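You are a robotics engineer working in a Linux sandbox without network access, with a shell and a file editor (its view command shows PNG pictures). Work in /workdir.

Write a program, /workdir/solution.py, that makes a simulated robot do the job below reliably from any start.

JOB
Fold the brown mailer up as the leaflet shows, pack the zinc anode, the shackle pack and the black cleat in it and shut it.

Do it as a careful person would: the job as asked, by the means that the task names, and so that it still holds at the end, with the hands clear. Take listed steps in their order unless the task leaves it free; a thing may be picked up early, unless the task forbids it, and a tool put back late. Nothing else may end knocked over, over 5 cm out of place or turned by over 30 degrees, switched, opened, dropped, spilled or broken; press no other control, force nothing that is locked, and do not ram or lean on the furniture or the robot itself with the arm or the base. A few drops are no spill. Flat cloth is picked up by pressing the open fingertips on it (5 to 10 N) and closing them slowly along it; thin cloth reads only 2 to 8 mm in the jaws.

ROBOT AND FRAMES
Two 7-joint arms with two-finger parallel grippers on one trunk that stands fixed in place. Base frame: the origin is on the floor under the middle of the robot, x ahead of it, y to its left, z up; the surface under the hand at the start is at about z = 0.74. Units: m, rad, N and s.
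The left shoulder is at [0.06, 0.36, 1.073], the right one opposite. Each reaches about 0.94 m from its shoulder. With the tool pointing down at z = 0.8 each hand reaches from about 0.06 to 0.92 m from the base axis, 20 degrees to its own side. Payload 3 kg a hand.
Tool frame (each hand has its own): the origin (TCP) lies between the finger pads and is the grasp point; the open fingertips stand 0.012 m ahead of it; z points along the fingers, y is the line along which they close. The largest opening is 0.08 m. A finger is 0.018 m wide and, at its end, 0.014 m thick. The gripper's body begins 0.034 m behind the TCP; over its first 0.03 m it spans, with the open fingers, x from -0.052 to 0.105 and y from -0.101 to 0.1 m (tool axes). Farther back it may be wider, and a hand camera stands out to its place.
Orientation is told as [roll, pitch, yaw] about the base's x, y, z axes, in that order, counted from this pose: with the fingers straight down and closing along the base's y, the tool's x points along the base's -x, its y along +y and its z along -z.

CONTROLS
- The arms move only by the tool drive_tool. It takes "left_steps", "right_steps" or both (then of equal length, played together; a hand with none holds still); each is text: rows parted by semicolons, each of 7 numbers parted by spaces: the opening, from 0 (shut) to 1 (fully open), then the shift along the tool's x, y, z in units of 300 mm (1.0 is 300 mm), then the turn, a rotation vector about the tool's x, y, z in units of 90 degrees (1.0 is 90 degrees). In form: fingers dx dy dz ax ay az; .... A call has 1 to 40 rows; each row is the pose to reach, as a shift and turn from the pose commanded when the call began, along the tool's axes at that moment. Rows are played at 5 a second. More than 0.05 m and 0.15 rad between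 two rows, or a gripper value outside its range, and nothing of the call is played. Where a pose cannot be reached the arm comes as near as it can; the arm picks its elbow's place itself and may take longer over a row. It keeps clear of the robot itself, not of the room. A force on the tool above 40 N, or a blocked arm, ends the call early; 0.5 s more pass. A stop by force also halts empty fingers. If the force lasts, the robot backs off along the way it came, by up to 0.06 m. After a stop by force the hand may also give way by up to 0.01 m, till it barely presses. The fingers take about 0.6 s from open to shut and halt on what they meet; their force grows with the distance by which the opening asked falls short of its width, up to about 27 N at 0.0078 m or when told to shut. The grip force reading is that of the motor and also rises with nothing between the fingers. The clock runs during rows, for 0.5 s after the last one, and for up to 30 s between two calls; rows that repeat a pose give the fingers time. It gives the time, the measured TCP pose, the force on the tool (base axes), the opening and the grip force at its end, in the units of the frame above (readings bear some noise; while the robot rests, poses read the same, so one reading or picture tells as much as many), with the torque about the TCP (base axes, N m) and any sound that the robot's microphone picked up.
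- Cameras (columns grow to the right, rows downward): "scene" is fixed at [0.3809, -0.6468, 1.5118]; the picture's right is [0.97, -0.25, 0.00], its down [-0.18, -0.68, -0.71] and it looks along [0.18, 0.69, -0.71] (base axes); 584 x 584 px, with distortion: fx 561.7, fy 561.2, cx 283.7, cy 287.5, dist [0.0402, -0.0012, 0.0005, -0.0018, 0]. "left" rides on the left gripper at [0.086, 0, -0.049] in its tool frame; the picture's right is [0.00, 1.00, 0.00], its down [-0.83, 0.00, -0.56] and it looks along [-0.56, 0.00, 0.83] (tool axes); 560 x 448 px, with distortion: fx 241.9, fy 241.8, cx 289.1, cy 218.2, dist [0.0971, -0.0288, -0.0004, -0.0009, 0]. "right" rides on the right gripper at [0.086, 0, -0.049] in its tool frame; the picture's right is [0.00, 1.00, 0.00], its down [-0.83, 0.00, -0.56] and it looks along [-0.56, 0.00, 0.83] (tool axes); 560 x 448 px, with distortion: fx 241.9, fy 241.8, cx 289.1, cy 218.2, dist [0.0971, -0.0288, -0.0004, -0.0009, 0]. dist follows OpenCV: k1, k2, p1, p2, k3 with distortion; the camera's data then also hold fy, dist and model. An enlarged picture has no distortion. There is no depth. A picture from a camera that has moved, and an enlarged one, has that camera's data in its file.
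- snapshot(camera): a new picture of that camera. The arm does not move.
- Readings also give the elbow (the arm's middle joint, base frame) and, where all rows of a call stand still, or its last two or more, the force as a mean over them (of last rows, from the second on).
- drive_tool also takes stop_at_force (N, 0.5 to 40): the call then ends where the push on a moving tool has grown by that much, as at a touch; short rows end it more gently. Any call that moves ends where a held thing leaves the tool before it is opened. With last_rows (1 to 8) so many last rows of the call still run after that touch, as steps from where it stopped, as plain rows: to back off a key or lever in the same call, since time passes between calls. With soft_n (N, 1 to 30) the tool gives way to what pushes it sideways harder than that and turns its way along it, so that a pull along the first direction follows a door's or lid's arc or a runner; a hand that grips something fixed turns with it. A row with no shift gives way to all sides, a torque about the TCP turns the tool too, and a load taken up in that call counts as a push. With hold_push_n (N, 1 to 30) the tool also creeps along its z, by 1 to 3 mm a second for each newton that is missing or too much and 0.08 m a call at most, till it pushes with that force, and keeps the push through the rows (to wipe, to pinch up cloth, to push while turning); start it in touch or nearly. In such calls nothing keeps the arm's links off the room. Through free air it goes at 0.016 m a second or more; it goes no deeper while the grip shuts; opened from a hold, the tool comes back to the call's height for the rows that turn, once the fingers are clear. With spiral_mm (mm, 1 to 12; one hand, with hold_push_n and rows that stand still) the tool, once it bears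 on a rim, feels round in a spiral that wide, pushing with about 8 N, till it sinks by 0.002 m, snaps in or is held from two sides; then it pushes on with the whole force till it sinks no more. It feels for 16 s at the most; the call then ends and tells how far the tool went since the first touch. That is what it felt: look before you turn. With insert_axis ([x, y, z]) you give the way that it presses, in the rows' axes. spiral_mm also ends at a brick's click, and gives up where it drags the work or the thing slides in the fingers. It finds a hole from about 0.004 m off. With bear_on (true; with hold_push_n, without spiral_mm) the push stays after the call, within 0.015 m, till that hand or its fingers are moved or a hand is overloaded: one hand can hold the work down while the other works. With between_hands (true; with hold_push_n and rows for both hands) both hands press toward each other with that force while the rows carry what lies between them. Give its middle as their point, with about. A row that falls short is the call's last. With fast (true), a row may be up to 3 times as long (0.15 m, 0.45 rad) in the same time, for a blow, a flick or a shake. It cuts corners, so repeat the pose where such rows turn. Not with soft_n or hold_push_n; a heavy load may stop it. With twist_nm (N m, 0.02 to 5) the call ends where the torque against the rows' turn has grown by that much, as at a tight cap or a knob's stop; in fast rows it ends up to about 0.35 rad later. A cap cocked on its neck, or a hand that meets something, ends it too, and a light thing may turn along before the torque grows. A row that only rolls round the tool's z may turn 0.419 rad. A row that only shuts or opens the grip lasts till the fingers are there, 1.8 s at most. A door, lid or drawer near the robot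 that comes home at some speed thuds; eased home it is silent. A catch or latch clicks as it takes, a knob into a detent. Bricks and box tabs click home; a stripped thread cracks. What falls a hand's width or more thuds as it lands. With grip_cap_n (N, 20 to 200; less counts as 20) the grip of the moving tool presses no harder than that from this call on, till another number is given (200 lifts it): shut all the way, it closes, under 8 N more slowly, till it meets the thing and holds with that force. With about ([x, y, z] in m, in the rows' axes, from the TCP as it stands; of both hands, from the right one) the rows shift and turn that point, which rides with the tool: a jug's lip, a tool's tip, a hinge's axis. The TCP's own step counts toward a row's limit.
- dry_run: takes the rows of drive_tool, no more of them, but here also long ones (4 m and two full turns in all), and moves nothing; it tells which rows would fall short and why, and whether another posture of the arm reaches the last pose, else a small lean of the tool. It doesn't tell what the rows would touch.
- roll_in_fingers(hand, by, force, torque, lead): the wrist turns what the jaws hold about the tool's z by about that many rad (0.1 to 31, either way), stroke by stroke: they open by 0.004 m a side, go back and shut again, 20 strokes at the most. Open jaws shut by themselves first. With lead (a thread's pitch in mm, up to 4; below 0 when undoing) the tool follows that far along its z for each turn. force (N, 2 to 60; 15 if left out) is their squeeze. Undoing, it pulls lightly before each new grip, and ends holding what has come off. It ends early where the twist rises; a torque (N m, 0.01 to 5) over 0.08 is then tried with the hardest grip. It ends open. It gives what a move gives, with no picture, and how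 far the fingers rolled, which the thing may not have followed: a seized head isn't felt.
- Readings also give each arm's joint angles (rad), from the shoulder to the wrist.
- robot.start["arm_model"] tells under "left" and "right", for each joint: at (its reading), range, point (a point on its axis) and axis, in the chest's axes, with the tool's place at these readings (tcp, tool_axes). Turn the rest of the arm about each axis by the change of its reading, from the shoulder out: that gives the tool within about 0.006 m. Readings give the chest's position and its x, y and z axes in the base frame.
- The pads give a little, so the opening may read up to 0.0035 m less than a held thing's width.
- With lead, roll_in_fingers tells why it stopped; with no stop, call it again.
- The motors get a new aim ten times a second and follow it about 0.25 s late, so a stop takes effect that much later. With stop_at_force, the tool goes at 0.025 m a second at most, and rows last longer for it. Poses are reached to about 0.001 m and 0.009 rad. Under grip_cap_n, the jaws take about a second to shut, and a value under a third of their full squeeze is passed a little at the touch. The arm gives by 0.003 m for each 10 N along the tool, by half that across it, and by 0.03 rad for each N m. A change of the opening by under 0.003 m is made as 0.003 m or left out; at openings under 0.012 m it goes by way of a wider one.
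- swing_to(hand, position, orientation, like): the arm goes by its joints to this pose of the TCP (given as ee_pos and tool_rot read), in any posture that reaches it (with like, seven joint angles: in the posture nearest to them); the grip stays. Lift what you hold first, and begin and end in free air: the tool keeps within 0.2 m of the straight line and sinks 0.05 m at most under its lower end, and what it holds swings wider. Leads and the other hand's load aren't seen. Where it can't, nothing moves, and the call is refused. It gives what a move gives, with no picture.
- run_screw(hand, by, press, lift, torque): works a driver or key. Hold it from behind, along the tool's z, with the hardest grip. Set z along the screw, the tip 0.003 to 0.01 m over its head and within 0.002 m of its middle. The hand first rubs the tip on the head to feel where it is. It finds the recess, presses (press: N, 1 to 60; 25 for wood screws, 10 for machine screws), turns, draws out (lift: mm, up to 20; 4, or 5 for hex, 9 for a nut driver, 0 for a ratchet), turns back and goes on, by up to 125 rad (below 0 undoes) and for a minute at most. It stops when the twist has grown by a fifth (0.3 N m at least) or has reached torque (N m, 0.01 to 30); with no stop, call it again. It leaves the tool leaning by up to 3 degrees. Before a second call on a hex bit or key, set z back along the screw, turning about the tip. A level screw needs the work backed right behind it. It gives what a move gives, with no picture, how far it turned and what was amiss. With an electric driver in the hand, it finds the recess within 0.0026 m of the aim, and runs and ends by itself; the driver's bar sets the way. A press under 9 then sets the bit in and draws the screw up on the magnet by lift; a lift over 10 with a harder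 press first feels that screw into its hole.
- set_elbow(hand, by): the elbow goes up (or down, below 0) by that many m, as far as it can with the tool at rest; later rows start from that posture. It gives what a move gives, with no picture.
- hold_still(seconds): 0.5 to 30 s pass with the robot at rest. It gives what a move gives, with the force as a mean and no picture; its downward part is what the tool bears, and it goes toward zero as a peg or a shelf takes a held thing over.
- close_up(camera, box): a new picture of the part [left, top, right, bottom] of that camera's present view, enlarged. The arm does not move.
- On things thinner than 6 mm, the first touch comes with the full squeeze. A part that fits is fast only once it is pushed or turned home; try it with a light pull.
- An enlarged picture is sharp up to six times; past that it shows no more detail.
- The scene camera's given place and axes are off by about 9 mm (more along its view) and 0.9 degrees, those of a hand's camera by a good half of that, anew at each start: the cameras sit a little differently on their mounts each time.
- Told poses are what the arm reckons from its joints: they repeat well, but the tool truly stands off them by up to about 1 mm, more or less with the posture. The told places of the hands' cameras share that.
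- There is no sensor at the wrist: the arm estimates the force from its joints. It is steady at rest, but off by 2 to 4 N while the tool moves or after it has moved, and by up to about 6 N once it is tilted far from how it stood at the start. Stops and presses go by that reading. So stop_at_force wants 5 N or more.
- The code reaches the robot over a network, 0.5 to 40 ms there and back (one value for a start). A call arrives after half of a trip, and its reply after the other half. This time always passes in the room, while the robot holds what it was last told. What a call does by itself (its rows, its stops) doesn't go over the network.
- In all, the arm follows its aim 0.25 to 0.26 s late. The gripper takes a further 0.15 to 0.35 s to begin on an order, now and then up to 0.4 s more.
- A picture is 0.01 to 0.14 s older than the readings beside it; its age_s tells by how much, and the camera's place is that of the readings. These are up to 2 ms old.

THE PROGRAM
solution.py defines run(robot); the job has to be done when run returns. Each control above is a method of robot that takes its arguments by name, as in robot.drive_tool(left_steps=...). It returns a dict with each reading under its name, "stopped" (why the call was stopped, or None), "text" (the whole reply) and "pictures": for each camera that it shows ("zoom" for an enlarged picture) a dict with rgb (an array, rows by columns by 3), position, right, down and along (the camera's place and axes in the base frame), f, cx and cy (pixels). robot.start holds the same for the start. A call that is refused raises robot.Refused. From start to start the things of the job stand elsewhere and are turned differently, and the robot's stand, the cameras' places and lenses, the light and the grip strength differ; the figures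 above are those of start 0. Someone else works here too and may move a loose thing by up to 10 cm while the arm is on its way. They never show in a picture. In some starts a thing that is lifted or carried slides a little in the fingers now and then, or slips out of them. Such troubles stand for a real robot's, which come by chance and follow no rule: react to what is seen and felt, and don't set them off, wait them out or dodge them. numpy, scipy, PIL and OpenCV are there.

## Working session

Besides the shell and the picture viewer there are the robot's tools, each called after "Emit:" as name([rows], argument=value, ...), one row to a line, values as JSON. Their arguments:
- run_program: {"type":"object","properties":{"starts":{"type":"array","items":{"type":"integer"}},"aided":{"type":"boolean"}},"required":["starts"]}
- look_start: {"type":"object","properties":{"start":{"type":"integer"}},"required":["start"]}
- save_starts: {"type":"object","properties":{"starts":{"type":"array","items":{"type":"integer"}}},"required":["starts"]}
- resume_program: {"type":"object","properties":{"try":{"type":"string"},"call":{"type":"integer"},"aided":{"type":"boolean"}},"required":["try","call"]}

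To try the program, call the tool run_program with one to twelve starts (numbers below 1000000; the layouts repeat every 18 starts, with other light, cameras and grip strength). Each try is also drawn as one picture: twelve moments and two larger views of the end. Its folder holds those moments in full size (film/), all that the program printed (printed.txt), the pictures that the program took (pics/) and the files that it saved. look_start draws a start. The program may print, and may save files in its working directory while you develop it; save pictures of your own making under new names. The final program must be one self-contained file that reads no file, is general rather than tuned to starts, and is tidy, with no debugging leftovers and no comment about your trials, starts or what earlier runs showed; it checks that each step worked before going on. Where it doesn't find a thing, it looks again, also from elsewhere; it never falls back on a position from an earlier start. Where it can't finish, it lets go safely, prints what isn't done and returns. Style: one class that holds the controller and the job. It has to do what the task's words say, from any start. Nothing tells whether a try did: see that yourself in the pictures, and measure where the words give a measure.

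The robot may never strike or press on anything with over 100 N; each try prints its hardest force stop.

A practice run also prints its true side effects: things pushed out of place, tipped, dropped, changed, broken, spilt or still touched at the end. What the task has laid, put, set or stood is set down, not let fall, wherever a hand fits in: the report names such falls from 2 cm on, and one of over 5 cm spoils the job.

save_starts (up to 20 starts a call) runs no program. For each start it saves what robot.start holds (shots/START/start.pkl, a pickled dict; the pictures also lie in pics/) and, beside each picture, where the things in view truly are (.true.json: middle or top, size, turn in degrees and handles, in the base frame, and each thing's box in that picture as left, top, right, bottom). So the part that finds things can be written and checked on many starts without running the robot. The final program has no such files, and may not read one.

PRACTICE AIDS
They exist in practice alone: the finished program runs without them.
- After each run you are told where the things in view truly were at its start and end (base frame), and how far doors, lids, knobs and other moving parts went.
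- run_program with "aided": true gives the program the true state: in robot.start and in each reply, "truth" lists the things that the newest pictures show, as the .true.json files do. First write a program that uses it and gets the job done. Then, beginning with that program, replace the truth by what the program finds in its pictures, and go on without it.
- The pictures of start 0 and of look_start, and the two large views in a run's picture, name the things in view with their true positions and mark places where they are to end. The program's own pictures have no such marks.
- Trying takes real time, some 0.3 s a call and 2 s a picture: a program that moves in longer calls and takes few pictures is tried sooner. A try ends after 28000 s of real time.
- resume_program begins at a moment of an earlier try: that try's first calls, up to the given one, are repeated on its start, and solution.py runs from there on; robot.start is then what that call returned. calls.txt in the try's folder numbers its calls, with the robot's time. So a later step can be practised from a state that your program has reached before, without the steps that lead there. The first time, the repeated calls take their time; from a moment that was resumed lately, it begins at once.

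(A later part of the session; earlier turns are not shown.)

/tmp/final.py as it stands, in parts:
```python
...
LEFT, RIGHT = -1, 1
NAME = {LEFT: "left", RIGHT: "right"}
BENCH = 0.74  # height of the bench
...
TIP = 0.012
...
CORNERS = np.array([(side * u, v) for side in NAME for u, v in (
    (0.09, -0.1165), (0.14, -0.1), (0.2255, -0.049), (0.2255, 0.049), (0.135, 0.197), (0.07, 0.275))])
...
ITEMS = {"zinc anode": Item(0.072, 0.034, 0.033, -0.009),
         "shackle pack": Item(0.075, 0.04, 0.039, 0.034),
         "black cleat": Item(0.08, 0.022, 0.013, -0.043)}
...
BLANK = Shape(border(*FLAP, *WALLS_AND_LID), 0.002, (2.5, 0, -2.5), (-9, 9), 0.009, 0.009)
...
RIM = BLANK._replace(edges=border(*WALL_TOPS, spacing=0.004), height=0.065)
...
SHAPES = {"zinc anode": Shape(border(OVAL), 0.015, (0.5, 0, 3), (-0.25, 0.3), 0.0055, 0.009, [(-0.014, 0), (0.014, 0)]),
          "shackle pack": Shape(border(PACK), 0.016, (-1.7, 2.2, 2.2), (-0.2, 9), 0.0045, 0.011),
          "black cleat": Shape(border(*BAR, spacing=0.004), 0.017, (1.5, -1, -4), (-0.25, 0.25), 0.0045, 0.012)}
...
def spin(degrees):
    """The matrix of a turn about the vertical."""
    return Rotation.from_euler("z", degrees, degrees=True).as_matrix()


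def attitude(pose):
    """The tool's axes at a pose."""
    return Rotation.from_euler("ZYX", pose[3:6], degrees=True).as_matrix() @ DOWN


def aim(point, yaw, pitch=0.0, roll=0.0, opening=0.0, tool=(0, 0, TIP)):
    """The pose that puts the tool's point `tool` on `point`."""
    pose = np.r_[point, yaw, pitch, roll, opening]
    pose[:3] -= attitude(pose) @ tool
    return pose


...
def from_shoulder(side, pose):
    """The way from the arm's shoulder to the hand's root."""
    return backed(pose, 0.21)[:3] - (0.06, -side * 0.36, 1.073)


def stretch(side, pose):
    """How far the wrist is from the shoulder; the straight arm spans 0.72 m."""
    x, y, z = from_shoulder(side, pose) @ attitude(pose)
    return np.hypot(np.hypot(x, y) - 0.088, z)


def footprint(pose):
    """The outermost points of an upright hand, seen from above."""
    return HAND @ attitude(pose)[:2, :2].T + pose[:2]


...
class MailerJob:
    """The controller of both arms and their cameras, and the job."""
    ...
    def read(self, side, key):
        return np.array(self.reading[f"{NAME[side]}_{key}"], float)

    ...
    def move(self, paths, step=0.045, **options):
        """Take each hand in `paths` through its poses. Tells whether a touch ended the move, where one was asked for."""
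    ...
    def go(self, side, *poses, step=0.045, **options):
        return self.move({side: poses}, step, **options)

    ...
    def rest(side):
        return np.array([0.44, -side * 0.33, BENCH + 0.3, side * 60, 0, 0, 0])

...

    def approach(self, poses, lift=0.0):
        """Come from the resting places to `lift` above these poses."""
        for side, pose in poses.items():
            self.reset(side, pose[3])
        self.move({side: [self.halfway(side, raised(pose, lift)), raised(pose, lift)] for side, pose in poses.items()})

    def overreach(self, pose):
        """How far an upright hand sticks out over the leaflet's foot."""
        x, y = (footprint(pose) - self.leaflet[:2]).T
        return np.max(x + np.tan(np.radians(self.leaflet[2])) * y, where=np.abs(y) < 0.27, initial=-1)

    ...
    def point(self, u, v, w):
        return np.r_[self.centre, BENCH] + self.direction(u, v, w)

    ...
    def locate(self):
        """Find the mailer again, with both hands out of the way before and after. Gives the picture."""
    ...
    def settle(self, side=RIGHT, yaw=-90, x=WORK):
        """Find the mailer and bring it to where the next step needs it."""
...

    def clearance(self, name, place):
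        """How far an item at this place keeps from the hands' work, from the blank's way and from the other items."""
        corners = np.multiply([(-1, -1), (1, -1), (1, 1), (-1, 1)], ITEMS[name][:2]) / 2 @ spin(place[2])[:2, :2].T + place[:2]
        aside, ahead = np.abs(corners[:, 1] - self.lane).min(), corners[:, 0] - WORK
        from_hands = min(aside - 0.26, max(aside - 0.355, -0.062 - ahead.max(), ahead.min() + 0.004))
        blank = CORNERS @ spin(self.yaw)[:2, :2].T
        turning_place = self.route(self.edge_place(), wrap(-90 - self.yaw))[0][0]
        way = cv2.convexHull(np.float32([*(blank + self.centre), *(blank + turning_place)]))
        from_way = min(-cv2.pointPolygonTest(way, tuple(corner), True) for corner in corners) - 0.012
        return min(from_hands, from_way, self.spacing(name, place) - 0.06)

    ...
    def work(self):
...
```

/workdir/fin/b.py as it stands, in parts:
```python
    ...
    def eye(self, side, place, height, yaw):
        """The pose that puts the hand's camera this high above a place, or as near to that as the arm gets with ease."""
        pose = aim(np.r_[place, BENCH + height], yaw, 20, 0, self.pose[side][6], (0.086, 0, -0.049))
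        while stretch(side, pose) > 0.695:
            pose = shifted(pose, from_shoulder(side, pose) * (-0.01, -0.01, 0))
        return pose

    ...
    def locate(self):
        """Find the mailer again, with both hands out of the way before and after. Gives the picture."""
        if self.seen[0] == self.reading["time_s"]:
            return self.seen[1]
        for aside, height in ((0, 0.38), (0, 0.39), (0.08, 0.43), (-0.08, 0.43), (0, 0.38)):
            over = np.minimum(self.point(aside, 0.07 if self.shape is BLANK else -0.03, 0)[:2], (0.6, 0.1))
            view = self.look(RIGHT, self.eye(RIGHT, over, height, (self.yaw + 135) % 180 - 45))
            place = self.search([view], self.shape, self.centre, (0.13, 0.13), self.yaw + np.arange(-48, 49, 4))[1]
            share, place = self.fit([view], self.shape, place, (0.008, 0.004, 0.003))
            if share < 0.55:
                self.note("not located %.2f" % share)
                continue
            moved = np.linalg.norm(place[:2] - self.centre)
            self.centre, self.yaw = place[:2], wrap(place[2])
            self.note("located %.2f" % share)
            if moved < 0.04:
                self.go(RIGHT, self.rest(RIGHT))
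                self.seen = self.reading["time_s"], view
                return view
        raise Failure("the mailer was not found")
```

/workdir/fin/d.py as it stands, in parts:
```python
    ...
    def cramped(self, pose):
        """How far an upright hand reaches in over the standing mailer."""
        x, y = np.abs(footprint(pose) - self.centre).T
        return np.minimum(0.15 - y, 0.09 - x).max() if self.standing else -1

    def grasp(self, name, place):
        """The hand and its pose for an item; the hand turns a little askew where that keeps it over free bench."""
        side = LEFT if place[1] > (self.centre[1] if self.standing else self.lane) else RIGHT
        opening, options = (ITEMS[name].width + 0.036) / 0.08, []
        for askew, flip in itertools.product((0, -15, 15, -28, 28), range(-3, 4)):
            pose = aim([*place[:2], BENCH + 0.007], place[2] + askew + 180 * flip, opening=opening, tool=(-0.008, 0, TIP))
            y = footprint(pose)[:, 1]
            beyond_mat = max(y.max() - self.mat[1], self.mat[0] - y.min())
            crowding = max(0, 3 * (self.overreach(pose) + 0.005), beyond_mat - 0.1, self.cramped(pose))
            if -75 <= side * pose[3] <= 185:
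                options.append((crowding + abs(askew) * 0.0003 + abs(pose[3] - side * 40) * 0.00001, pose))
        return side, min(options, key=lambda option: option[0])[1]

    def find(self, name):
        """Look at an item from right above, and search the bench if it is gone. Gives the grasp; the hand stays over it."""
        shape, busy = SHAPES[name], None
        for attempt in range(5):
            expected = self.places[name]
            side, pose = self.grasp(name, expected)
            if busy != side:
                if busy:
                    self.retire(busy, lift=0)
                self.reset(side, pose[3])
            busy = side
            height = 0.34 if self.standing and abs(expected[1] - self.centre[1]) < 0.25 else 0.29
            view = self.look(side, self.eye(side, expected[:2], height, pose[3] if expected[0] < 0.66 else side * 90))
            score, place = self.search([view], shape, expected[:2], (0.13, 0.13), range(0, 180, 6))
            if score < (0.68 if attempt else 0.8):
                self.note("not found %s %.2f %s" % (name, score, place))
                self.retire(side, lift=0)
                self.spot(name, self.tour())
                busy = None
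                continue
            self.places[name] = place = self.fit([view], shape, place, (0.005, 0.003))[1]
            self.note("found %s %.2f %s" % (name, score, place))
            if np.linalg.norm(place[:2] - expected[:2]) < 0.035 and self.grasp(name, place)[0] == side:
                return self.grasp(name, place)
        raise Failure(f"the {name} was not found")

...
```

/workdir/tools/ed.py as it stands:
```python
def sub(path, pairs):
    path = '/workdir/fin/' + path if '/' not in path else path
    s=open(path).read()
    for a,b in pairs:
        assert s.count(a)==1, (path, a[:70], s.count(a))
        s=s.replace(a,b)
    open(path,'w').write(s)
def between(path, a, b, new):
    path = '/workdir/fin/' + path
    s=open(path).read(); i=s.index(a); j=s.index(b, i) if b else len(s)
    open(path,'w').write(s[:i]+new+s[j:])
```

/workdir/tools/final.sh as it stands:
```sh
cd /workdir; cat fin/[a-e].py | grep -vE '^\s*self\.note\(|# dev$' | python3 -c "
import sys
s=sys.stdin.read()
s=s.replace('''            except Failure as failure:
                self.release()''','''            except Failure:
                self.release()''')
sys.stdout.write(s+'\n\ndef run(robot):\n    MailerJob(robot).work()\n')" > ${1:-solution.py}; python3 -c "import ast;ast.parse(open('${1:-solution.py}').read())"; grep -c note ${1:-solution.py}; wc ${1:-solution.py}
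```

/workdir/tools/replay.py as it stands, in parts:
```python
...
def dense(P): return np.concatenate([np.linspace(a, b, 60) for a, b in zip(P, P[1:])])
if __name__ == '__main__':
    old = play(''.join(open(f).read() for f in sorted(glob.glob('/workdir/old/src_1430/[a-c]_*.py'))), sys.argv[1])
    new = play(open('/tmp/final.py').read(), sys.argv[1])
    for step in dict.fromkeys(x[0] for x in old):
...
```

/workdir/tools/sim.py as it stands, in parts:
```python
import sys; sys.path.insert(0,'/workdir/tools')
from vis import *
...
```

```bash
cd /workdir && bash tools/final.sh /tmp/final.py && cat > tools/rand.py <<'EOF'
"""Random layouts on an ideal robot: reach, twist, hands' distance, items and leaflet in the way."""
import sys, traceback; sys.path.insert(0, '/workdir/tools')
import replay
exec(open('/tmp/final.py').read())
np.set_printoptions(precision=2, suppress=True, linewidth=200)
BODY = np.array([(0, 0, 0), (0, .1, -.04), (0, -.1, -.04), (0, .1, -.1), (0, -.1, -.1), (.11, 0, -.05), (-.05, 0, -.05), (0, 0, -.15), (0, 0, -.21), (0, 0, -.28)])
def rect(n, p): return np.multiply([(-1, -1), (1, -1), (1, 1), (-1, 1)], ITEMS[n][:2]) / 2 @ spin(p[2])[:2, :2].T + p[:2]
def hull(c, y, C=CORNERS): return cv2.convexHull(np.float32(C @ spin(y)[:2, :2].T + c))
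def dist(h, P): return min(-cv2.pointPolygonTest(h, tuple(map(float, q)), True) for q in P)
class R(replay.Robot):
    def mark(s, h): pass
class Sim(MailerJob):
    def __init__(s, seed):
        MailerJob.__init__(s, R('none')); g = np.random.default_rng(seed); s.flags = {}; s.holding = None
        s.edge = g.choice([.278, .328, .378, .428], p=[.1, .35, .35, .2]); mid = g.choice([-.09, -.04, .01, .06, .11], p=[.05, .25, .35, .25, .1]); s.mat = [mid - .368, mid + .368]; s.lane = np.clip(mid, -.02, .05)
        s.leaflet = np.array([s.edge + g.uniform(.445, .51), mid + g.uniform(-.11, .11), g.uniform(-10, 12)])
        while True:
            s.yaw = g.uniform(-180, 180); s.centre = np.array([s.edge + g.uniform(.09, .29), mid + g.uniform(-.08, .08)]) - spin(s.yaw)[:2, 1] * .08
            P = CORNERS @ spin(s.yaw)[:2, :2].T + s.centre
            if s.over(P) < -0.01 and s.centre[0] > s.edge + .09 and P[:, 0].min() > .19: break
        for n, ys in zip(ITEMS, ((.17, .38), (-.44, -.19), (.13, .37))):
            while True:
                p = np.array([s.edge + g.uniform(.07, .44), mid + g.uniform(*ys), g.uniform(0, 180)])
                if dist(hull(s.centre, s.yaw), rect(n, p)) > .01 and s.over(rect(n, p)) < -.02 and all(np.linalg.norm(p[:2] - q[:2]) > .09 for q in s.places.values()) and not (p[1] < mid - .37 and p[0] > s.edge + .27): break
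            s.places[n] = p
        s.text = 'seed %d edge %.2f mid %.2f blank %s %.0f leaf %s %s' % (seed, s.edge, mid, s.centre - (s.edge, mid), s.yaw, s.leaflet - (s.edge, mid, 0), [p - (s.edge, mid, 0) for p in s.places.values()])
    def over(s, P):
        x, y = (P - s.leaflet[:2]).T; return np.max(x + np.tan(np.radians(s.leaflet[2])) * y, where=np.abs(y) < .23, initial=-1)
    def flag(s, k, v):
        names = [f.f_code.co_name for f, _ in traceback.walk_stack(None)]
        k = '%s:%s' % ([n for n in names if n not in ('flag', 'rows', 'move', 'go', 'route', '<dictcomp>', 'look', 'approach', 'rise')][0], k); s.flags[k] = max(s.flags.get(k, -9), v)
    def survey(s): s.move({side: [s.rest(side)] for side in NAME})
    def look(s, side, p): s.go(side, p, p); return {}
    def search(s, views, shape, middle, reach, yaws):
        for n in ITEMS:
            if shape is SHAPES[n]: return 1, s.places[n]
        return 1, np.r_[s.centre, s.yaw]
    def fit(s, views, shape, place, *a, **k): return 1, place
    def card_share(s, view, us, vs, w): return 1 if w == 0.115 else 0
    def gained(s): s.locate(); s.g = not getattr(s, 'g', True); return s.g
    def pick(s, n): s.holding = n; return MailerJob.pick(s, n)
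    def park(s, n):
        MailerJob.park(s, n); s.holding = None
        if s.clearance(n, s.places[n]) < -0.001: s.flag('spot', -s.clearance(n, s.places[n]))
    def pack(s, n): MailerJob.pack(s, n); s.holding = None; s.places[n] = np.array([9., 9, 0])
    def ears(s, side): s.settle()
    def left_side(s): pass
    def right_side(s): s.shape = RIM
    def wing(s, side): s.settle()
    def lid(s): pass
    def release(s): raise RuntimeError(traceback.format_exc().splitlines()[-1])
    def route(s, goal, turn, corners=CORNERS):
        r = MailerJob.route(s, goal, turn, corners)
        if sys._getframe(1).f_code.co_name != 'clearance':
            for n, p in s.places.items():
                m = min(dist(hull(c, y, corners), rect(n, p)) for c, y in r)
                if m < 0.003: s.flag('route-' + n, -m)
            m = max(s.over(corners @ spin(y)[:2, :2].T + c) for c, y in r)
            if m > -0.003: s.flag('route-leaflet', m)
        return r
    def rows(s, side, poses):
        o = BODY @ attitude(s.pose[-side]).T + s.pose[-side][:3]; both = len(sys._getframe(2 if sys.version_info < (3, 12) else 1).f_locals['paths']) > 1
        for p in poses:
            d = stretch(side, p); P = BODY @ attitude(p).T + p[:3]
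            if d > .714: s.flag('far', d)
            if d < .235: s.flag('near', -d)
            x, y, _ = from_shoulder(side, p); t = side * (p[3] - np.degrees(np.arctan2(y, x)))
            if not -116 < t < 206: s.flag('twist', abs(t))
            m = np.linalg.norm(P[:, None] - o, axis=2).min()
            if m < .06 and not both: s.flag('hands', -m)
            m = s.over(P[:, :2] - np.outer(0.35 * (P[:, 2] - BENCH), (1, 0)))
            if m > -.003 and p[2] < 1.05: s.flag('leaflet', m)
        return MailerJob.rows(s, side, poses)
if __name__ == '__main__':
    import io, contextlib, collections; C = collections.Counter()
    for seed in range(int(sys.argv[1]), int(sys.argv[2])):
        s = Sim(seed)
        try:
            with contextlib.redirect_stdout(io.StringIO()): s.work()
        except Exception as e: s.flags['ERR ' + repr(e)[-60:]] = 0
        C.update(s.flags.keys())
        if s.flags: print(s.text if len(sys.argv) > 3 else seed, ', '.join('%s %.3f' % kv for kv in s.flags.items()))
    print(C)
EOF
time (python3 tools/rand.py 0 60 > /tmp/r1 & python3 tools/rand.py 60 120 > /tmp/r2; wait); cut -c1-170 /tmp/r1 | head -50; tail -1 /tmp/r1; tail -1 /tmp/r2
```

```text
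0
 1176  7248 60463 /tmp/final.py
0 ERR KeyError("local variable ''name'' is not defined") 0.000
1 ERR KeyError("local variable ''name'' is not defined") 0.000
2 ERR KeyError("local variable ''name'' is not defined") 0.000
3 ERR KeyError("local variable ''name'' is not defined") 0.000
4 ERR KeyError("local variable ''name'' is not defined") 0.000
5 ERR KeyError("local variable ''name'' is not defined") 0.000
6 ERR KeyError("local variable ''name'' is not defined") 0.000
7 locate:hands -0.045, ERR KeyError("local variable ''name'' is not defined") 0.000
8 ERR KeyError("local variable ''name'' is not defined") 0.000
9 raise_front_wall:hands -0.056, ERR KeyError("local variable ''name'' is not defined") 0.000
10 raise_front_wall:hands -0.056, ERR KeyError("local variable ''name'' is not defined") 0.000
11 ERR KeyError("local variable ''name'' is not defined") 0.000
12 ERR KeyError("local variable ''name'' is not defined") 0.000
13 ERR KeyError("local variable ''name'' is not defined") 0.000
14 ERR KeyError("local variable ''name'' is not defined") 0.000
15 ERR KeyError("local variable ''name'' is not defined") 0.000
16 ERR KeyError("local variable ''name'' is not defined") 0.000
17 ERR KeyError("local variable ''name'' is not defined") 0.000
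18 ERR KeyError("local variable ''name'' is not defined") 0.000
19 ERR KeyError("local variable ''name'' is not defined") 0.000
20 ERR KeyError("local variable ''name'' is not defined") 0.000
21 ERR KeyError("local variable ''name'' is not defined") 0.000
22 ERR KeyError("local variable ''name'' is not defined") 0.000
23 ERR KeyError("local variable ''name'' is not defined") 0.000
24 ERR KeyError("local variable ''name'' is not defined") 0.000
25 ERR KeyError("local variable ''name'' is not defined") 0.000
26 raise_front_wall:hands -0.056, ERR KeyError("local variable ''name'' is not defined") 0.000
27 ERR KeyError("local variable ''name'' is not defined") 0.000
28 locate:hands -0.052, ERR KeyError("local variable ''name'' is not defined") 0.000
29 ERR KeyError("local variable ''name'' is not defined") 0.000
30 ERR KeyError("local variable ''name'' is not defined") 0.000
31 ERR KeyError("local variable ''name'' is not defined") 0.000
32 ERR KeyError("local variable ''name'' is not defined") 0.000
33 ERR KeyError("local variable ''name'' is not defined") 0.000
34 ERR KeyError("local variable ''name'' is not defined") 0.000
35 locate:hands -0.040, ERR KeyError("local variable ''name'' is not defined") 0.000
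36 locate:hands -0.050, ERR KeyError("local variable ''name'' is not defined") 0.000
37 ERR KeyError("local variable ''name'' is not defined") 0.000
38 ERR KeyError("local variable ''name'' is not defined") 0.000
39 ERR KeyError("local variable ''name'' is not defined") 0.000
40 ERR KeyError("local variable ''name'' is not defined") 0.000
41 raise_front_wall:hands -0.056, ERR KeyError("local variable ''name'' is not defined") 0.000
42 ERR KeyError("local variable ''name'' is not defined") 0.000
43 ERR KeyError("local variable ''name'' is not defined") 0.000
44 ERR KeyError("local variable ''name'' is not defined") 0.000
45 ERR KeyError("local variable ''name'' is not defined") 0.000
46 ERR KeyError("local variable ''name'' is not defined") 0.000
47 locate:hands -0.050, ERR KeyError("local variable ''name'' is not defined") 0.000
48 ERR KeyError("local variable ''name'' is not defined") 0.000
49 locate:hands -0.056, ERR KeyError("local variable ''name'' is not defined") 0.000
Counter({'ERR KeyError("local variable \'\'name\'\' is not defined")': 60, 'locate:hands': 8, 'raise_front_wall:hands': 5})
Counter({'ERR KeyError("local variable \'\'name\'\' is not defined")': 60, 'locate:hands': 16, 'raise_front_wall:hands': 4})
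real	0m7.785s
user	0m13.856s
sys	0m0.271s
```

```bash
cd /workdir && sed -i 's/def pick(s, n): s.holding = n; return MailerJob.pick(s, n)/def pick(s, name): s.holding = name; return MailerJob.pick(s, name)/; s/def park(s, n):/def park(s, name):\n        n = name/; s/def pack(s, n): MailerJob.pack(s, n); s.holding = None; s.places\[n\]/def pack(s, name): MailerJob.pack(s, name); s.holding = None; s.places[name]/' tools/rand.py; (python3 tools/rand.py 0 200 > /tmp/r1 & python3 tools/rand.py 200 400 > /tmp/r2; wait); tail -1 /tmp/r1; tail -1 /tmp/r2; cat /tmp/r1 /tmp/r2 | grep -v Counter | sed -E 's/^[0-9]+ //; s/, /\n/g' | awk '{v=$NF; $NF=""; if(!($0 in m) || v>m[$0]) m[$0]=v} END{for(k in m) print k, m[k]}' | sort
```

```text
Counter({'raise_front_wall:hands': 197, 'locate:hands': 45, 'retire:near': 29, 'pick:far': 14, 'pick:near': 11, 'grip:far': 10, 'raise_front_wall:near': 7, 'put_in:near': 5, 'pick:leaflet': 5, 'persist:spot': 5, 'grip:near': 4, 'put_in:far': 3, "ERR RuntimeError('Failure: the blank is out of reach')": 3, 'grip:leaflet': 3, 'park:leaflet': 2, 'park:far': 1, 'find:near': 1, 'park:near': 1})
Counter({'raise_front_wall:hands': 197, 'locate:hands': 43, 'retire:near': 23, 'pick:far': 12, 'persist:spot': 9, 'grip:far': 5, 'pick:near': 5, 'pick:leaflet': 4, 'grip:leaflet': 4, 'raise_front_wall:near': 4, "ERR RuntimeError('Failure: the blank is out of reach')": 3, 'put_in:near': 3, 'put_in:far': 2, 'park:leaflet': 1, 'park:far': 1, 'grip:near': 1, 'find:near': 1, 'park:near': 1})
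ERR RuntimeError('Failure: the blank is out of reach')  0.000
find:near  -0.215
grip:far  0.733
grip:leaflet  0.015
grip:near  -0.223
locate:hands  -0.023
park:far  0.715
park:leaflet  0.029
park:near  -0.231
persist:spot  0.030
pick:far  0.742
pick:leaflet  0.015
pick:near  -0.198
put_in:far  0.726
put_in:near  -0.211
raise_front_wall:hands  -0.056
raise_front_wall:near  -0.224
retire:near  -0.215
```

```bash
cd /workdir && python3 - <<'EOF'
import sys; sys.path.insert(0,'tools')
from ed import *
between('b.py','''        for aside, height in ((0, 0.38)''','''            place = self.search([view], self.shape''','''        side = LEFT if self.shape is BLANK and self.point(0, 0.07, 0)[1] > 0.03 else RIGHT
        for aside, height in ((0, 0.38), (0, 0.39), (0.08, 0.43), (-0.08, 0.43), (0, 0.38)):
            over = self.point(aside, 0.07 if self.shape is BLANK else -0.03, 0)[:2]
            over[1] = side * min(side * over[1], 0.1)
            view = self.look(side, self.eye(side, over, height, side * ((side * self.yaw + 135) % 180 - 45)))
''')
sub('b.py',[('self.go(RIGHT, self.rest(RIGHT))','self.go(side, self.rest(side))')])
between('d.py','''    def grasp(self''','''    def find(self''','''    def grasp(self, name, place):
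        """The hand and its pose for an item; the hand turns askew or leans where that keeps it in reach and over free bench."""
        side = LEFT if place[1] > (self.centre[1] if self.standing else self.lane) else RIGHT
        opening, options = (ITEMS[name].width + 0.036) / 0.08, []
        for askew, flip, lean in itertools.product((0, -15, 15, -28, 28), range(-3, 4), (0, -14, 14)):
            pose = aim([*place[:2], BENCH + 0.007], place[2] + askew + 180 * flip, lean, 0, opening, (-0.008, 0, TIP))
            if -75 <= side * pose[3] <= 185:
                y, span = footprint(pose)[:, 1], stretch(side, pose)
                beyond_mat = max(y.max() - self.mat[1], self.mat[0] - y.min())
                strain = 3 * max(self.overreach(pose) + 0.005, span - 0.705, 0.235 - span)
                trouble = max(0, strain, beyond_mat - 0.1, self.cramped(pose))
                options.append((trouble + abs(askew) * 0.0003 + abs(lean) * 0.001 + abs(pose[3] - side * 40) * 0.00001, pose))
        return side, min(options, key=lambda option: option[0])[1]

''')
EOF
bash tools/final.sh /tmp/final.py; sed -i "s/if m < .06 and not both/if m < .055 and not both/" tools/rand.py;  (python3 tools/rand.py 0 200 v > /tmp/r1 & python3 tools/rand.py 200 400 v > /tmp/r2; wait); tail -1 /tmp/r1; tail -1 /tmp/r2; grep -hE "ERR|locate|:far" /tmp/r1 /tmp/r2 | grep -v Counter | sed -E 's/array//g; s/  +/ /g' | cut -c1-260 | head -24
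```

```text
0
 1179  7298 60745 /tmp/final.py
Counter({'retire:near': 29, 'locate:hands': 28, 'pick:near': 10, 'pick:far': 9, 'raise_front_wall:near': 7, 'pick:leaflet': 5, 'persist:spot': 5, 'put_in:near': 4, "ERR RuntimeError('Failure: the blank is out of reach')": 3, 'find:near': 3, 'grip:leaflet': 3, 'grip:far': 2, 'grip:near': 1, 'park:far': 1, 'park:leaflet': 1, 'park:near': 1})
Counter({'locate:hands': 29, 'retire:near': 23, 'persist:spot': 9, 'pick:far': 7, 'pick:near': 5, 'pick:leaflet': 4, 'grip:leaflet': 4, 'raise_front_wall:near': 4, "ERR RuntimeError('Failure: the blank is out of reach')": 3, 'put_in:near': 2, 'park:leaflet': 1, 'find:near': 1, 'park:near': 1})
seed 8 edge 0.33 mid 0.11 blank [ 0.13 -0.08] -39 leaf [0.47 0.06 9.14] [([ 0.11, 0.27, 43.44]), ([ 0.17, -0.39, 34.9 ]), ([ 0.37, 0.23, 46.07])] locate:hands -0.037
seed 9 edge 0.43 mid -0.04 blank [0.16 0.08] -170 leaf [0.48 0.06 5.75] [([ 0.43, 0.33, 56.81]), ([ 0.33, -0.37, 133.33]), ([ 0.17, 0.32, 177.79])] pick:far 0.726, grip:far 0.717
seed 13 edge 0.43 mid 0.06 blank [ 0.24 -0. ] 161 leaf [ 0.5 -0.05 -8.3 ] [([ 0.41, 0.38, 51.53]), ([ 0.37, -0.34, 93.19]), ([ 0.11, 0.33, 89.62])] ERR RuntimeError('Failure: the blank is out of reach') 0.000
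seed 14 edge 0.43 mid 0.01 blank [ 0.19 -0.04] -12 leaf [0.49 0.08 4.11] [([ 0.09, 0.31, 132.49]), ([ 0.22, -0.31, 41.17]), ([ 0.31, 0.36, 53.77])] locate:hands -0.050
seed 16 edge 0.38 mid 0.01 blank [0.2 0. ] 70 leaf [ 0.45 -0.03 3.67] [([ 0.42, 0.38, 119.39]), ([ 0.13, -0.34, 50.04]), ([ 0.35, 0.23, 122.28])] locate:hands -0.049
seed 35 edge 0.33 mid 0.01 blank [0.18 0.15] -180 leaf [ 0.51 0.1 -7.87] [([ 0.37, 0.36, 146.33]), ([ 0.13, -0.2 , 64.42]), ([ 0.19, 0.34, 46.82])] locate:hands -0.046
seed 36 edge 0.33 mid 0.01 blank [ 0.2 -0.02] 4 leaf [ 0.5 -0.02 5.03] [([ 0.22, 0.31, 168.2 ]), ([ 0.15, -0.37, 35.7 ]), ([0.41, 0.28, 3.84])] locate:hands -0.048
seed 40 edge 0.38 mid 0.06 blank [0.22 0.04] 152 leaf [ 0.51 -0.1 5.19] [([ 0.29, 0.32, 20.21]), ([ 0.11, -0.28, 7.62]), ([ 0.27, 0.22, 77.7 ])] locate:hands -0.032
seed 47 edge 0.38 mid 0.06 blank [ 0.13 -0.04] 5 leaf [ 0.48 -0.09 11.27] [([ 0.36, 0.29, 147.91]), ([ 0.3 , -0.33, 55.86]), ([ 0.11, 0.31, 171.77])] locate:hands -0.052
seed 49 edge 0.33 mid 0.01 blank [ 0.12 -0.02] 3 leaf [0.47 0.03 4.43] [([ 0.3 , 0.25, 129.36]), ([ 0.42, -0.3 , 3.38]), ([0.12, 0.32, 7.15])] locate:hands -0.054
seed 50 edge 0.38 mid 0.06 blank [ 0.17 -0.04] 53 leaf [ 0.48 0.1 -4.79] [([ 0.22, 0.23, 177.6 ]), ([ 0.22, -0.36, 22.53]), ([ 0.11, 0.37, 104.21])] locate:hands -0.025
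seed 62 edge 0.38 mid 0.06 blank [0.23 0.13] 153 leaf [ 0.5 -0.05 5.25] [([ 0.38, 0.22, 148.86]), ([ 0.08, -0.39, 55.42]), ([ 0.23, 0.33, 114.81])] ERR RuntimeError('Failure: the blank is out of reach') 0.000
seed 64 edge 0.43 mid 0.01 blank [ 0.09 -0.02] -5 leaf [ 0.45 -0.04 8.89] [([0.16, 0.36, 7.97]), ([ 0.28, -0.32, 165.97]), ([ 0.35, 0.33, 70.88])] locate:hands -0.034
seed 68 edge 0.38 mid 0.06 blank [ 0.19 -0.02] 69 leaf [ 0.49 0.03 11.47] [([ 0.35, 0.37, 97.95]), ([ 0.19, -0.44, 75.85]), ([ 0.28, 0.28, 165.55])] locate:hands -0.053
seed 72 edge 0.43 mid -0.09 blank [ 0.13 -0.1 ] -68 leaf [ 0.46 -0.08 5.74] [([ 0.18, 0.37, 163.36]), ([ 0.2 , -0.37, 148.84]), ([ 0.37, 0.16, 60.55])] pick:far 0.714
seed 73 edge 0.38 mid 0.01 blank [0.13 0.1 ] -143 leaf [ 0.46 0.11 -5.16] [([ 0.19, 0.34, 20.68]), ([ 0.1 , -0.27, 160.46]), ([ 0.34, 0.3 , 168.44])] locate:hands -0.035
seed 74 edge 0.43 mid 0.01 blank [ 0.1 -0.04] 9 leaf [0.49 0.04 2.43] [([ 0.43, 0.33, 92.61]), ([ 0.43, -0.29, 175.85]), ([ 0.36, 0.13, 27.46])] locate:hands -0.048
seed 78 edge 0.33 mid 0.11 blank [ 0.2 -0.1] 25 leaf [ 0.48 0.07 -1.81] [([ 0.28, 0.31, 153.04]), ([ 0.11, -0.33, 168.15]), ([ 0.26, 0.2 , 90.11])] locate:hands -0.055
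seed 82 edge 0.43 mid 0.06 blank [0.16 0.04] 158 leaf [ 0.46 0.11 -1.01] [([ 0.2 , 0.35, 14.21]), ([ 0.11, -0.32, 136.76]), ([ 0.12, 0.27, 73.45])] locate:hands -0.036
seed 85 edge 0.28 mid 0.01 blank [0.21 0.05] 106 leaf [ 0.48 -0. 9.37] [([ 0.42, 0.21, 55.58]), ([ 0.09, -0.38, 52.08]), ([ 0.31, 0.34, 120.06])] locate:hands -0.054, pick:leaflet 0.005, grip:leaflet 0.005, retire:near -0.222, pick:near -0.213, put_in:near -0.
seed 98 edge 0.43 mid 0.06 blank [ 0.09 -0.08] -75 leaf [ 0.45 -0.05 -8.09] [([ 0.08, 0.22, 71.5 ]), ([ 0.17, -0.37, 72.64]), ([ 0.42, 0.34, 76.01])] pick:far 0.728
seed 107 edge 0.38 mid 0.01 blank [0.14 0.15] -152 leaf [0.48 0.05 0.81] [([ 0.13, 0.34, 41.28]), ([ 0.15, -0.43, 19.31]), ([ 0.33, 0.36, 50.4 ])] locate:hands -0.047
seed 108 edge 0.43 mid 0.01 blank [0.15 0.13] -153 leaf [ 0.45 -0.03 -4.72] [([ 0.44, 0.21, 62.17]), ([ 0.15, -0.26, 152.93]), ([ 0.1 , 0.27, 18.59])] pick:far 0.734, pick:leaflet 0.003, grip:far 0.733, grip:leaflet 0.003, park:far 0.715
seed 111 edge 0.33 mid -0.04 blank [0.2 0.14] -141 leaf [0.48 0.03 6.89] [([ 0.22, 0.37, 54.98]), ([ 0.3 , -0.25, 14.01]), ([ 0.1 , 0.32, 144.4 ])] locate:hands -0.048, persist:spot 0.030, retire:near -0.232
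```

```bash
cd /workdir; ls; wc -l fin/*.py; cat fin/a.py
```

```text
fin
old
pics
runs
shots
solution.py
src
start0
tools
view
  355 fin/a.py
  171 fin/b.py
  286 fin/c.py
  262 fin/d.py
   60 fin/dev.py
  144 fin/e.py
 1278 total
"""Folds the brown mailer as its leaflet shows, packs the three items in it and shuts it.

A pose is [x, y, z, yaw, pitch, roll, opening], in m and degrees, with the opening from 0 to 1; a place on the bench is
[x, y, yaw]. The mailer's frame has its origin under the middle of its base: u runs to its right, v from its front wall
to its lid, w upward. Folded card springs back, so creases are bent past their right angle and held there a while.
"""
import itertools
import re
from collections import namedtuple
from contextlib import suppress

import cv2
import numpy as np
from scipy.optimize import least_squares
from scipy.spatial.transform import Rotation

LEFT, RIGHT = -1, 1
NAME = {LEFT: "left", RIGHT: "right"}
BENCH = 0.74  # height of the bench
WORK = 0.54  # how far ahead of the robot the standing mailer is worked on
STAND = 0.21  # how far ahead the blank has to stay to clear the robot's stand
CARD = 0.0028  # thickness of the card
BROWN = (1, 0, -1)  # weights of log red, green and blue that tell the card from the mat

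# The hand, in the tool's frame: its axes when it points down, its tip, a finger's corners and the body's outermost points.
DOWN = np.diag([-1.0, 1.0, -1.0])
TIP = 0.012
FINGER = np.array([(x * (0.0075 if z == TIP else 0.009), y, z) for z in np.r_[TIP, np.arange(0.010, -0.034, -0.002)]
                   for x in (-1, 1) for y in (0, np.interp(z, [-0.021, -0.005, 0.010, TIP], [0.025, 0.0135, 0.0135, 0.012]))])
HAND = np.array([(0, -0.103), (0, 0.103), (0.112, 0), (-0.052, 0)])

# The outermost corners (u, v) of the flat blank.
CORNERS = np.array([(side * u, v) for side in NAME for u, v in (
    (0.09, -0.1165), (0.14, -0.1), (0.2255, -0.049), (0.2255, 0.049), (0.135, 0.197), (0.07, 0.275))])

# Each item's length and width, its width in the jaws, and its place (u) in the mailer.
Item = namedtuple("Item", "length width held u")
ITEMS = {"zinc anode": Item(0.072, 0.034, 0.033, -0.009),
         "shackle pack": Item(0.075, 0.04, 0.039, 0.034),
         "black cleat": Item(0.08, 0.022, 0.013, -0.043)}


def border(*lines, sides=(LEFT, RIGHT), spacing=0.008):
    """Points and outward normals [u, v, nu, nv] along anticlockwise lines, and along their mirror images."""
    rows = []
    for line in map(np.array, lines):
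        for start, leg in zip(line, np.diff(line, axis=0)):
            length = np.hypot(*leg)
            count = max(1, round(length / spacing))
            rows += [(*(start + leg * (i + 0.5) / count), leg[1] / length, -leg[0] / length) for i in range(count)]
    return np.concatenate([np.array(rows) * [side, 1, side, 1] for side in sides])


# What a thing looks like from above: its outline, the outline's height, the weights of log red, green and blue that make
# it stand out by about 1, the range of its log blue less log red, how far inside and outside to sample, and its holes.
Shape = namedtuple("Shape", "edges height tint blueness inside outside holes", defaults=[()])
FLAP = [[(0.165, -0.0517), (0.22, -0.0492)], [(0.2235, -0.012), (0.2235, 0.012)], [(0.226, -0.036), (0.226, -0.021)],
        [(0.226, 0.021), (0.226, 0.036)], [(0.22, 0.0492), (0.165, 0.0517)]]
WALLS_AND_LID = [[(0.016, -0.1169), (0.088, -0.1169)], [(0.115, -0.1127), (0.1398, -0.0985), (0.1398, -0.065)],
                 [(0.1398, 0.065), (0.1398, 0.097)], [(0.116, 0.135), (0.1356, 0.162), (0.1356, 0.1955), (0.09, 0.2115)],
                 [(0.078, 0.23), (0.078, 0.254)], [(0.056, 0.277), (0, 0.277)]]
WALL_TOPS = [[(0.016, -0.0535), (0.085, -0.0535)], [(0.095, -0.048), (0.095, 0.035)]]
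OVAL = [(0.034 * np.sin(turn), -0.0155 * np.cos(turn)) for turn in np.linspace(0, np.pi, 11)]
PACK = [(0, -0.02), (0.037, -0.02), (0.037, 0.02), (0, 0.02)]
BAR = [[(0.004, -0.0065), (0.039, -0.0065)], [(0.039, -0.005), (0.039, 0.005)], [(0.039, 0.0065), (0.004, 0.0065)]]

BLANK = Shape(border(*FLAP, *WALLS_AND_LID), 0.002, (2.5, 0, -2.5), (-9, 9), 0.009, 0.009)
FLAPS = BLANK._replace(edges=border(*FLAP, spacing=0.004))
RIGHT_FLAP = BLANK._replace(edges=border(*FLAP, sides=[RIGHT], spacing=0.003))
RIM = BLANK._replace(edges=border(*WALL_TOPS, spacing=0.004), height=0.065)
LEFT_RIM = RIM._replace(edges=RIM.edges[RIM.edges[:, 2] < 0.5])
LEAFLET = Shape(border([(0, 0.205), (0, -0.205)], sides=[RIGHT]), 0, (2, 0, 0), (-0.3, 0.3), 0.005, 0.012)
SHAPES = {"zinc anode": Shape(border(OVAL), 0.015, (0.5, 0, 3), (-0.25, 0.3), 0.0055, 0.009, [(-0.014, 0), (0.014, 0)]),
          "shackle pack": Shape(border(PACK), 0.016, (-1.7, 2.2, 2.2), (-0.2, 9), 0.0045, 0.011),
          "black cleat": Shape(border(*BAR, spacing=0.004), 0.017, (1.5, -1, -4), (-0.25, 0.25), 0.0045, 0.012)}


class Failure(Exception):
    """A step did not work."""


class Bump(Failure):
    """A move was stopped or fell short."""


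def wrap(degrees):
    return (degrees + 180.0) % 360.0 - 180.0


def spin(degrees):
    """The matrix of a turn about the vertical."""
    return Rotation.from_euler("z", degrees, degrees=True).as_matrix()


def attitude(pose):
    """The tool's axes at a pose."""
    return Rotation.from_euler("ZYX", pose[3:6], degrees=True).as_matrix() @ DOWN


def aim(point, yaw, pitch=0.0, roll=0.0, opening=0.0, tool=(0, 0, TIP)):
    """The pose that puts the tool's point `tool` on `point`."""
    pose = np.r_[point, yaw, pitch, roll, opening]
    pose[:3] -= attitude(pose) @ tool
    return pose


def shifted(pose, shift):
    return np.r_[pose[:3] + shift, pose[3:]]


def raised(pose, height):
    return shifted(pose, (0, 0, height))


def backed(pose, distance):
    """The pose drawn back along the fingers."""
    return shifted(pose, -distance * attitude(pose)[:, 2])


def swung(pose, point, axis, degrees):
    """The pose after a turn about an axis through a point."""
    turn = Rotation.from_rotvec(np.multiply(axis, degrees), degrees=True).as_matrix()
    angles = Rotation.from_matrix(turn @ attitude(pose) @ DOWN).as_euler("ZYX", degrees=True)
    return np.r_[point + turn @ (pose[:3] - point), pose[3] + wrap(angles[0] - pose[3]), angles[1:], pose[6]]


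def against(pose, point, normal, upward, gap=0.0, fingers=(-1, 1)):
    """The pose shifted along a panel's normal till the fingers touch the panel, whose free edge runs through `point`."""
    corners = np.concatenate([(FINGER + [0, pose[6] * 0.04, 0]) * [1, sign, 1] for sign in fingers])
    corners = corners @ attitude(pose).T + pose[:3] - point
    height = corners @ upward
    depth = (corners @ normal)[height <= max(0.0, height.min())].min()
    return shifted(pose, normal * (CARD / 2 + gap - depth))


def from_shoulder(side, pose):
    """The way from the arm's shoulder to the hand's root."""
    return backed(pose, 0.21)[:3] - (0.06, -side * 0.36, 1.073)


def stretch(side, pose):
    """How far the wrist is from the shoulder; the straight arm spans 0.72 m."""
    x, y, z = from_shoulder(side, pose) @ attitude(pose)
    return np.hypot(np.hypot(x, y) - 0.088, z)


def footprint(pose):
    """The outermost points of an upright hand, seen from above."""
    return HAND @ attitude(pose)[:2, :2].T + pose[:2]


def grid(xs, ys, height):
    """A level grid of points at this height over the bench."""
    return np.stack(np.broadcast_arrays(xs[:, None], ys[None, :], BENCH + height), -1)


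def outline(shape, place):
    """The points and normals of a shape that lies at a place."""
    turn = spin(place[2])[:, :2].T
    return shape.edges[:, :2] @ turn + [*place[:2], BENCH + shape.height], shape.edges[:, 2:] @ turn


class MailerJob:
    """The controller of both arms and their cameras, and the job."""

    def __init__(self, robot):
        self.robot = robot
        self.reading = robot.start
        self.pose = {side: np.r_[np.zeros(6), min(1.0, self.gap(side) / 0.08)] for side in NAME}
        for side in NAME:
            self.sync(side)
        self.clicks = 0
        self.held = None  # the hand and the item in it

        self.mount = {side: np.zeros(6) for side in NAME}  # how each hand's camera is turned and shifted on its mount
        self.detours = itertools.cycle((0, 0.05, 0.1))  # each search of the bench looks from other places
        self.edge = None  # x of the bench's near edge
        self.mat = None  # y of the mat's right and left edges
        self.lane = None  # y at which the mailer is worked on
        self.leaflet = None  # the place of the leaflet's foot
        self.places = {}  # the items' places
        self.cleared = set()  # the items that are out of the way

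        self.centre, self.yaw = None, None  # the mailer's place
        self.shape = BLANK  # what of the mailer can be relied on to find it by
        self.standing = False
        self.seen = None, None  # the time and the picture of the last look at it
        self.contents = None  # how its floor looked last

    # Motion

    def call(self, control, **arguments):
        try:
            reply = getattr(self.robot, control)(**arguments)
        except self.robot.Refused as refusal:
            raise Bump(str(refusal)) from refusal
        self.reading = {**self.reading, **reply}
        self.clicks += sum(line.count("click") for line in reply["text"].splitlines() if line.startswith("heard"))
        return reply

    def wait(self, seconds):
        self.call("hold_still", seconds=seconds)

    def read(self, side, key):
        return np.array(self.reading[f"{NAME[side]}_{key}"], float)

    def gap(self, side):
        return float(self.read(side, "finger_gap"))

    def sync(self, side):
        """Take the measured pose as the commanded one."""
        pose = self.pose[side]
        roll, pitch, yaw = np.degrees(self.read(side, "tool_rot"))
        self.pose[side] = np.r_[self.read(side, "ee_pos"), pose[3] + wrap(yaw - pose[3]), pitch, roll, pose[6]]

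    def rows(self, side, poses):
        """These poses as drive_tool takes them."""
        start, axes = self.pose[side], attitude(self.pose[side])
        rows = [(np.clip(pose[6], 0, 1), *(axes.T @ (pose[:3] - start[:3]) / 0.3),
                 *(Rotation.from_matrix(axes.T @ attitude(pose)).as_rotvec() / (np.pi / 2))) for pose in poses]
        return ";".join(" ".join(f"{value:.6f}" for value in row) for row in rows)

    def subdivide(self, paths, step):
        """The hands' paths with equally many poses, which lie at most `step` and 8 degrees apart."""
        poses = {side: [self.pose[side]] for side in paths}
        for ends in zip(*paths.values()):
            legs = [(side, poses[side][-1], end - poses[side][-1]) for side, end in zip(paths, ends)]
            length = max(max(np.linalg.norm(leg[:3]) / step, np.abs(leg[3:6]).sum() / 8) for _, _, leg in legs)
            count = int(length + 0.999) or 1
            for side, start, leg in legs:
                poses[side] += [start + leg * (i + 1) / count for i in range(count)]
        return {side: np.array(path[1:]) for side, path in poses.items()}

    def move(self, paths, step=0.045, **options):
        """Take each hand in `paths` through its poses. Tells whether a touch ended the move, where one was asked for."""
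        paths = self.subdivide(paths, step)
        total = max(map(len, paths.values()))
        most = 20 if any(np.ptp(path[:, 3:6], axis=0).sum() > 150 for path in paths.values()) else 40
        for part in np.array_split(range(total), np.ceil(total / most)):
            self.call("drive_tool", **{f"{NAME[side]}_steps": self.rows(side, paths[side][part]) for side in paths}, **options)
            reason = self.reading["stopped"] or ""
            last = part[int(re.search(r"row (\d+)", reason)[1]) - 1 if "left the tool" in reason else -1]
            self.pose.update({side: paths[side][last] for side in paths})
            if not reason and "out of reach" not in self.reading["text"]:
                continue
            for side in NAME:
                self.sync(side)
            if "as much as was asked" in reason:
                return True
            if "left the tool" not in reason:
                raise Bump(reason or "a pose is out of reach")
            self.check_jaws(LEFT if "left hand" in reason else RIGHT)
            return self.move({side: paths[side][last:] for side in paths}, step, **options)
        return False

    def check_jaws(self, side):
        """Make sure that jaws which were shut on something still have it."""
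        if self.pose[side][6] == 0:
            self.wait(0.8)
            if self.gap(side) < 0.0008:
                raise Failure("something slipped out of the jaws")

    def go(self, side, *poses, step=0.045, **options):
        return self.move({side: poses}, step, **options)

    def rise(self, side, height, step=0.045):
        self.go(side, raised(self.pose[side], height), step=step)

    def grip(self, side, opening):
        self.go(side, np.r_[self.pose[side][:6], opening])

    def loosen(self, side, room):
        self.grip(side, min(1.0, (self.gap(side) + room) / 0.08))

    def pinch(self, side, panel):
        self.grip(side, 0)
        if not 0.0008 < self.gap(side) < 0.006:
            raise Failure(f"the {panel} was missed")

    def press(self, side, pose, force):
        """Bear down on the card with this force; `pose` puts the fingertips about on it."""
        for _ in range(3):
            with suppress(Bump):
                self.go(side, raised(pose, 0.004), step=0.015)
                unloaded = self.read(side, "force")[2]
                for depth in np.arange(0.002, 0.013, 0.0015):
                    self.go(side, raised(pose, -depth), step=0.002)
                    if self.read(side, "force")[2] - unloaded > force:
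                        self.note("press %.4f" % depth)
                        return
            self.rise(side, 0.01)
            self.sync(side)
        raise Failure("the card could not be held down")

    @staticmethod
    def rest(side):
        return np.array([0.44, -side * 0.33, BENCH + 0.3, side * 60, 0, 0, 0])

    @staticmethod
    def halfway(side, pose):
        """A pose on the way between `pose` and the hand's resting place."""
        way = shifted(pose, (0, -side * 0.1, 0.07))
        way[0] = max(way[0], 0.42)
        way[4:6] *= 0.3
        return way

    def retire(self, *sides, lift=0.08):
        """Rise by `lift` and go to the resting places."""
        paths = {}
        for side in sides:
            above, home = raised(self.pose[side], lift), self.rest(side)
            home[3] = side * np.clip(side * above[3], 0, 180)
            paths[side] = [above, self.halfway(side, above), home]
        self.move(paths)

    def reset(self, side, yaw):
        """At the resting place, turn the hand toward this yaw and bring the elbow back up."""
        pose = self.rest(side)
        pose[3], pose[6] = side * np.clip(side * yaw, -100, 195), self.pose[side][6]
        self.call("swing_to", hand=NAME[side], position=pose[:3].tolist(), orientation=[0, 0, np.radians(wrap(pose[3]))],
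                  like=[0.08, -0.48, 0, 2.64, 0, 0.98, 0.08 - np.radians(side * pose[3])])
        self.pose[side] = pose

    def approach(self, poses, lift=0.0):
        """Come from the resting places to `lift` above these poses."""
        for side, pose in poses.items():
            self.reset(side, pose[3])
        self.move({side: [self.halfway(side, raised(pose, lift)), raised(pose, lift)] for side, pose in poses.items()})

    def overreach(self, pose):
        """How far an upright hand sticks out over the leaflet's foot."""
        x, y = (footprint(pose) - self.leaflet[:2]).T
        return np.max(x + np.tan(np.radians(self.leaflet[2])) * y, where=np.abs(y) < 0.27, initial=-1)

    def reaches(self, side, pose):
        """Whether an upright hand gets to this pose and keeps off the leaflet."""
        x, y, _ = from_shoulder(side, pose)
        twist = side * (pose[3] - np.degrees(np.arctan2(y, x)))
        return 0.24 < stretch(side, pose) < 0.705 and -105 < twist < 190 and self.overreach(pose) < 0

    # The mailer's frame

    def direction(self, u, v, w):
        return spin(self.yaw) @ [u, v, w]

    def point(self, u, v, w):
        return np.r_[self.centre, BENCH] + self.direction(u, v, w)

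    def patch(self, us, vs, w):
        return np.array([[self.point(u, v, w) for u in us] for v in vs])

    def at(self, side, u, v, w, yaw, pitch=0.0, roll=0.0, opening=0.0, tool=(0, 0, TIP)):
        """A pose at the mailer, whose front faces the robot; given for the right hand, mirrored for the left."""
        return aim(self.point(side * u, v, w), side * yaw + wrap(self.yaw + 90), pitch, side * roll, opening,
                   np.multiply(tool, [1, side, 1]))
```

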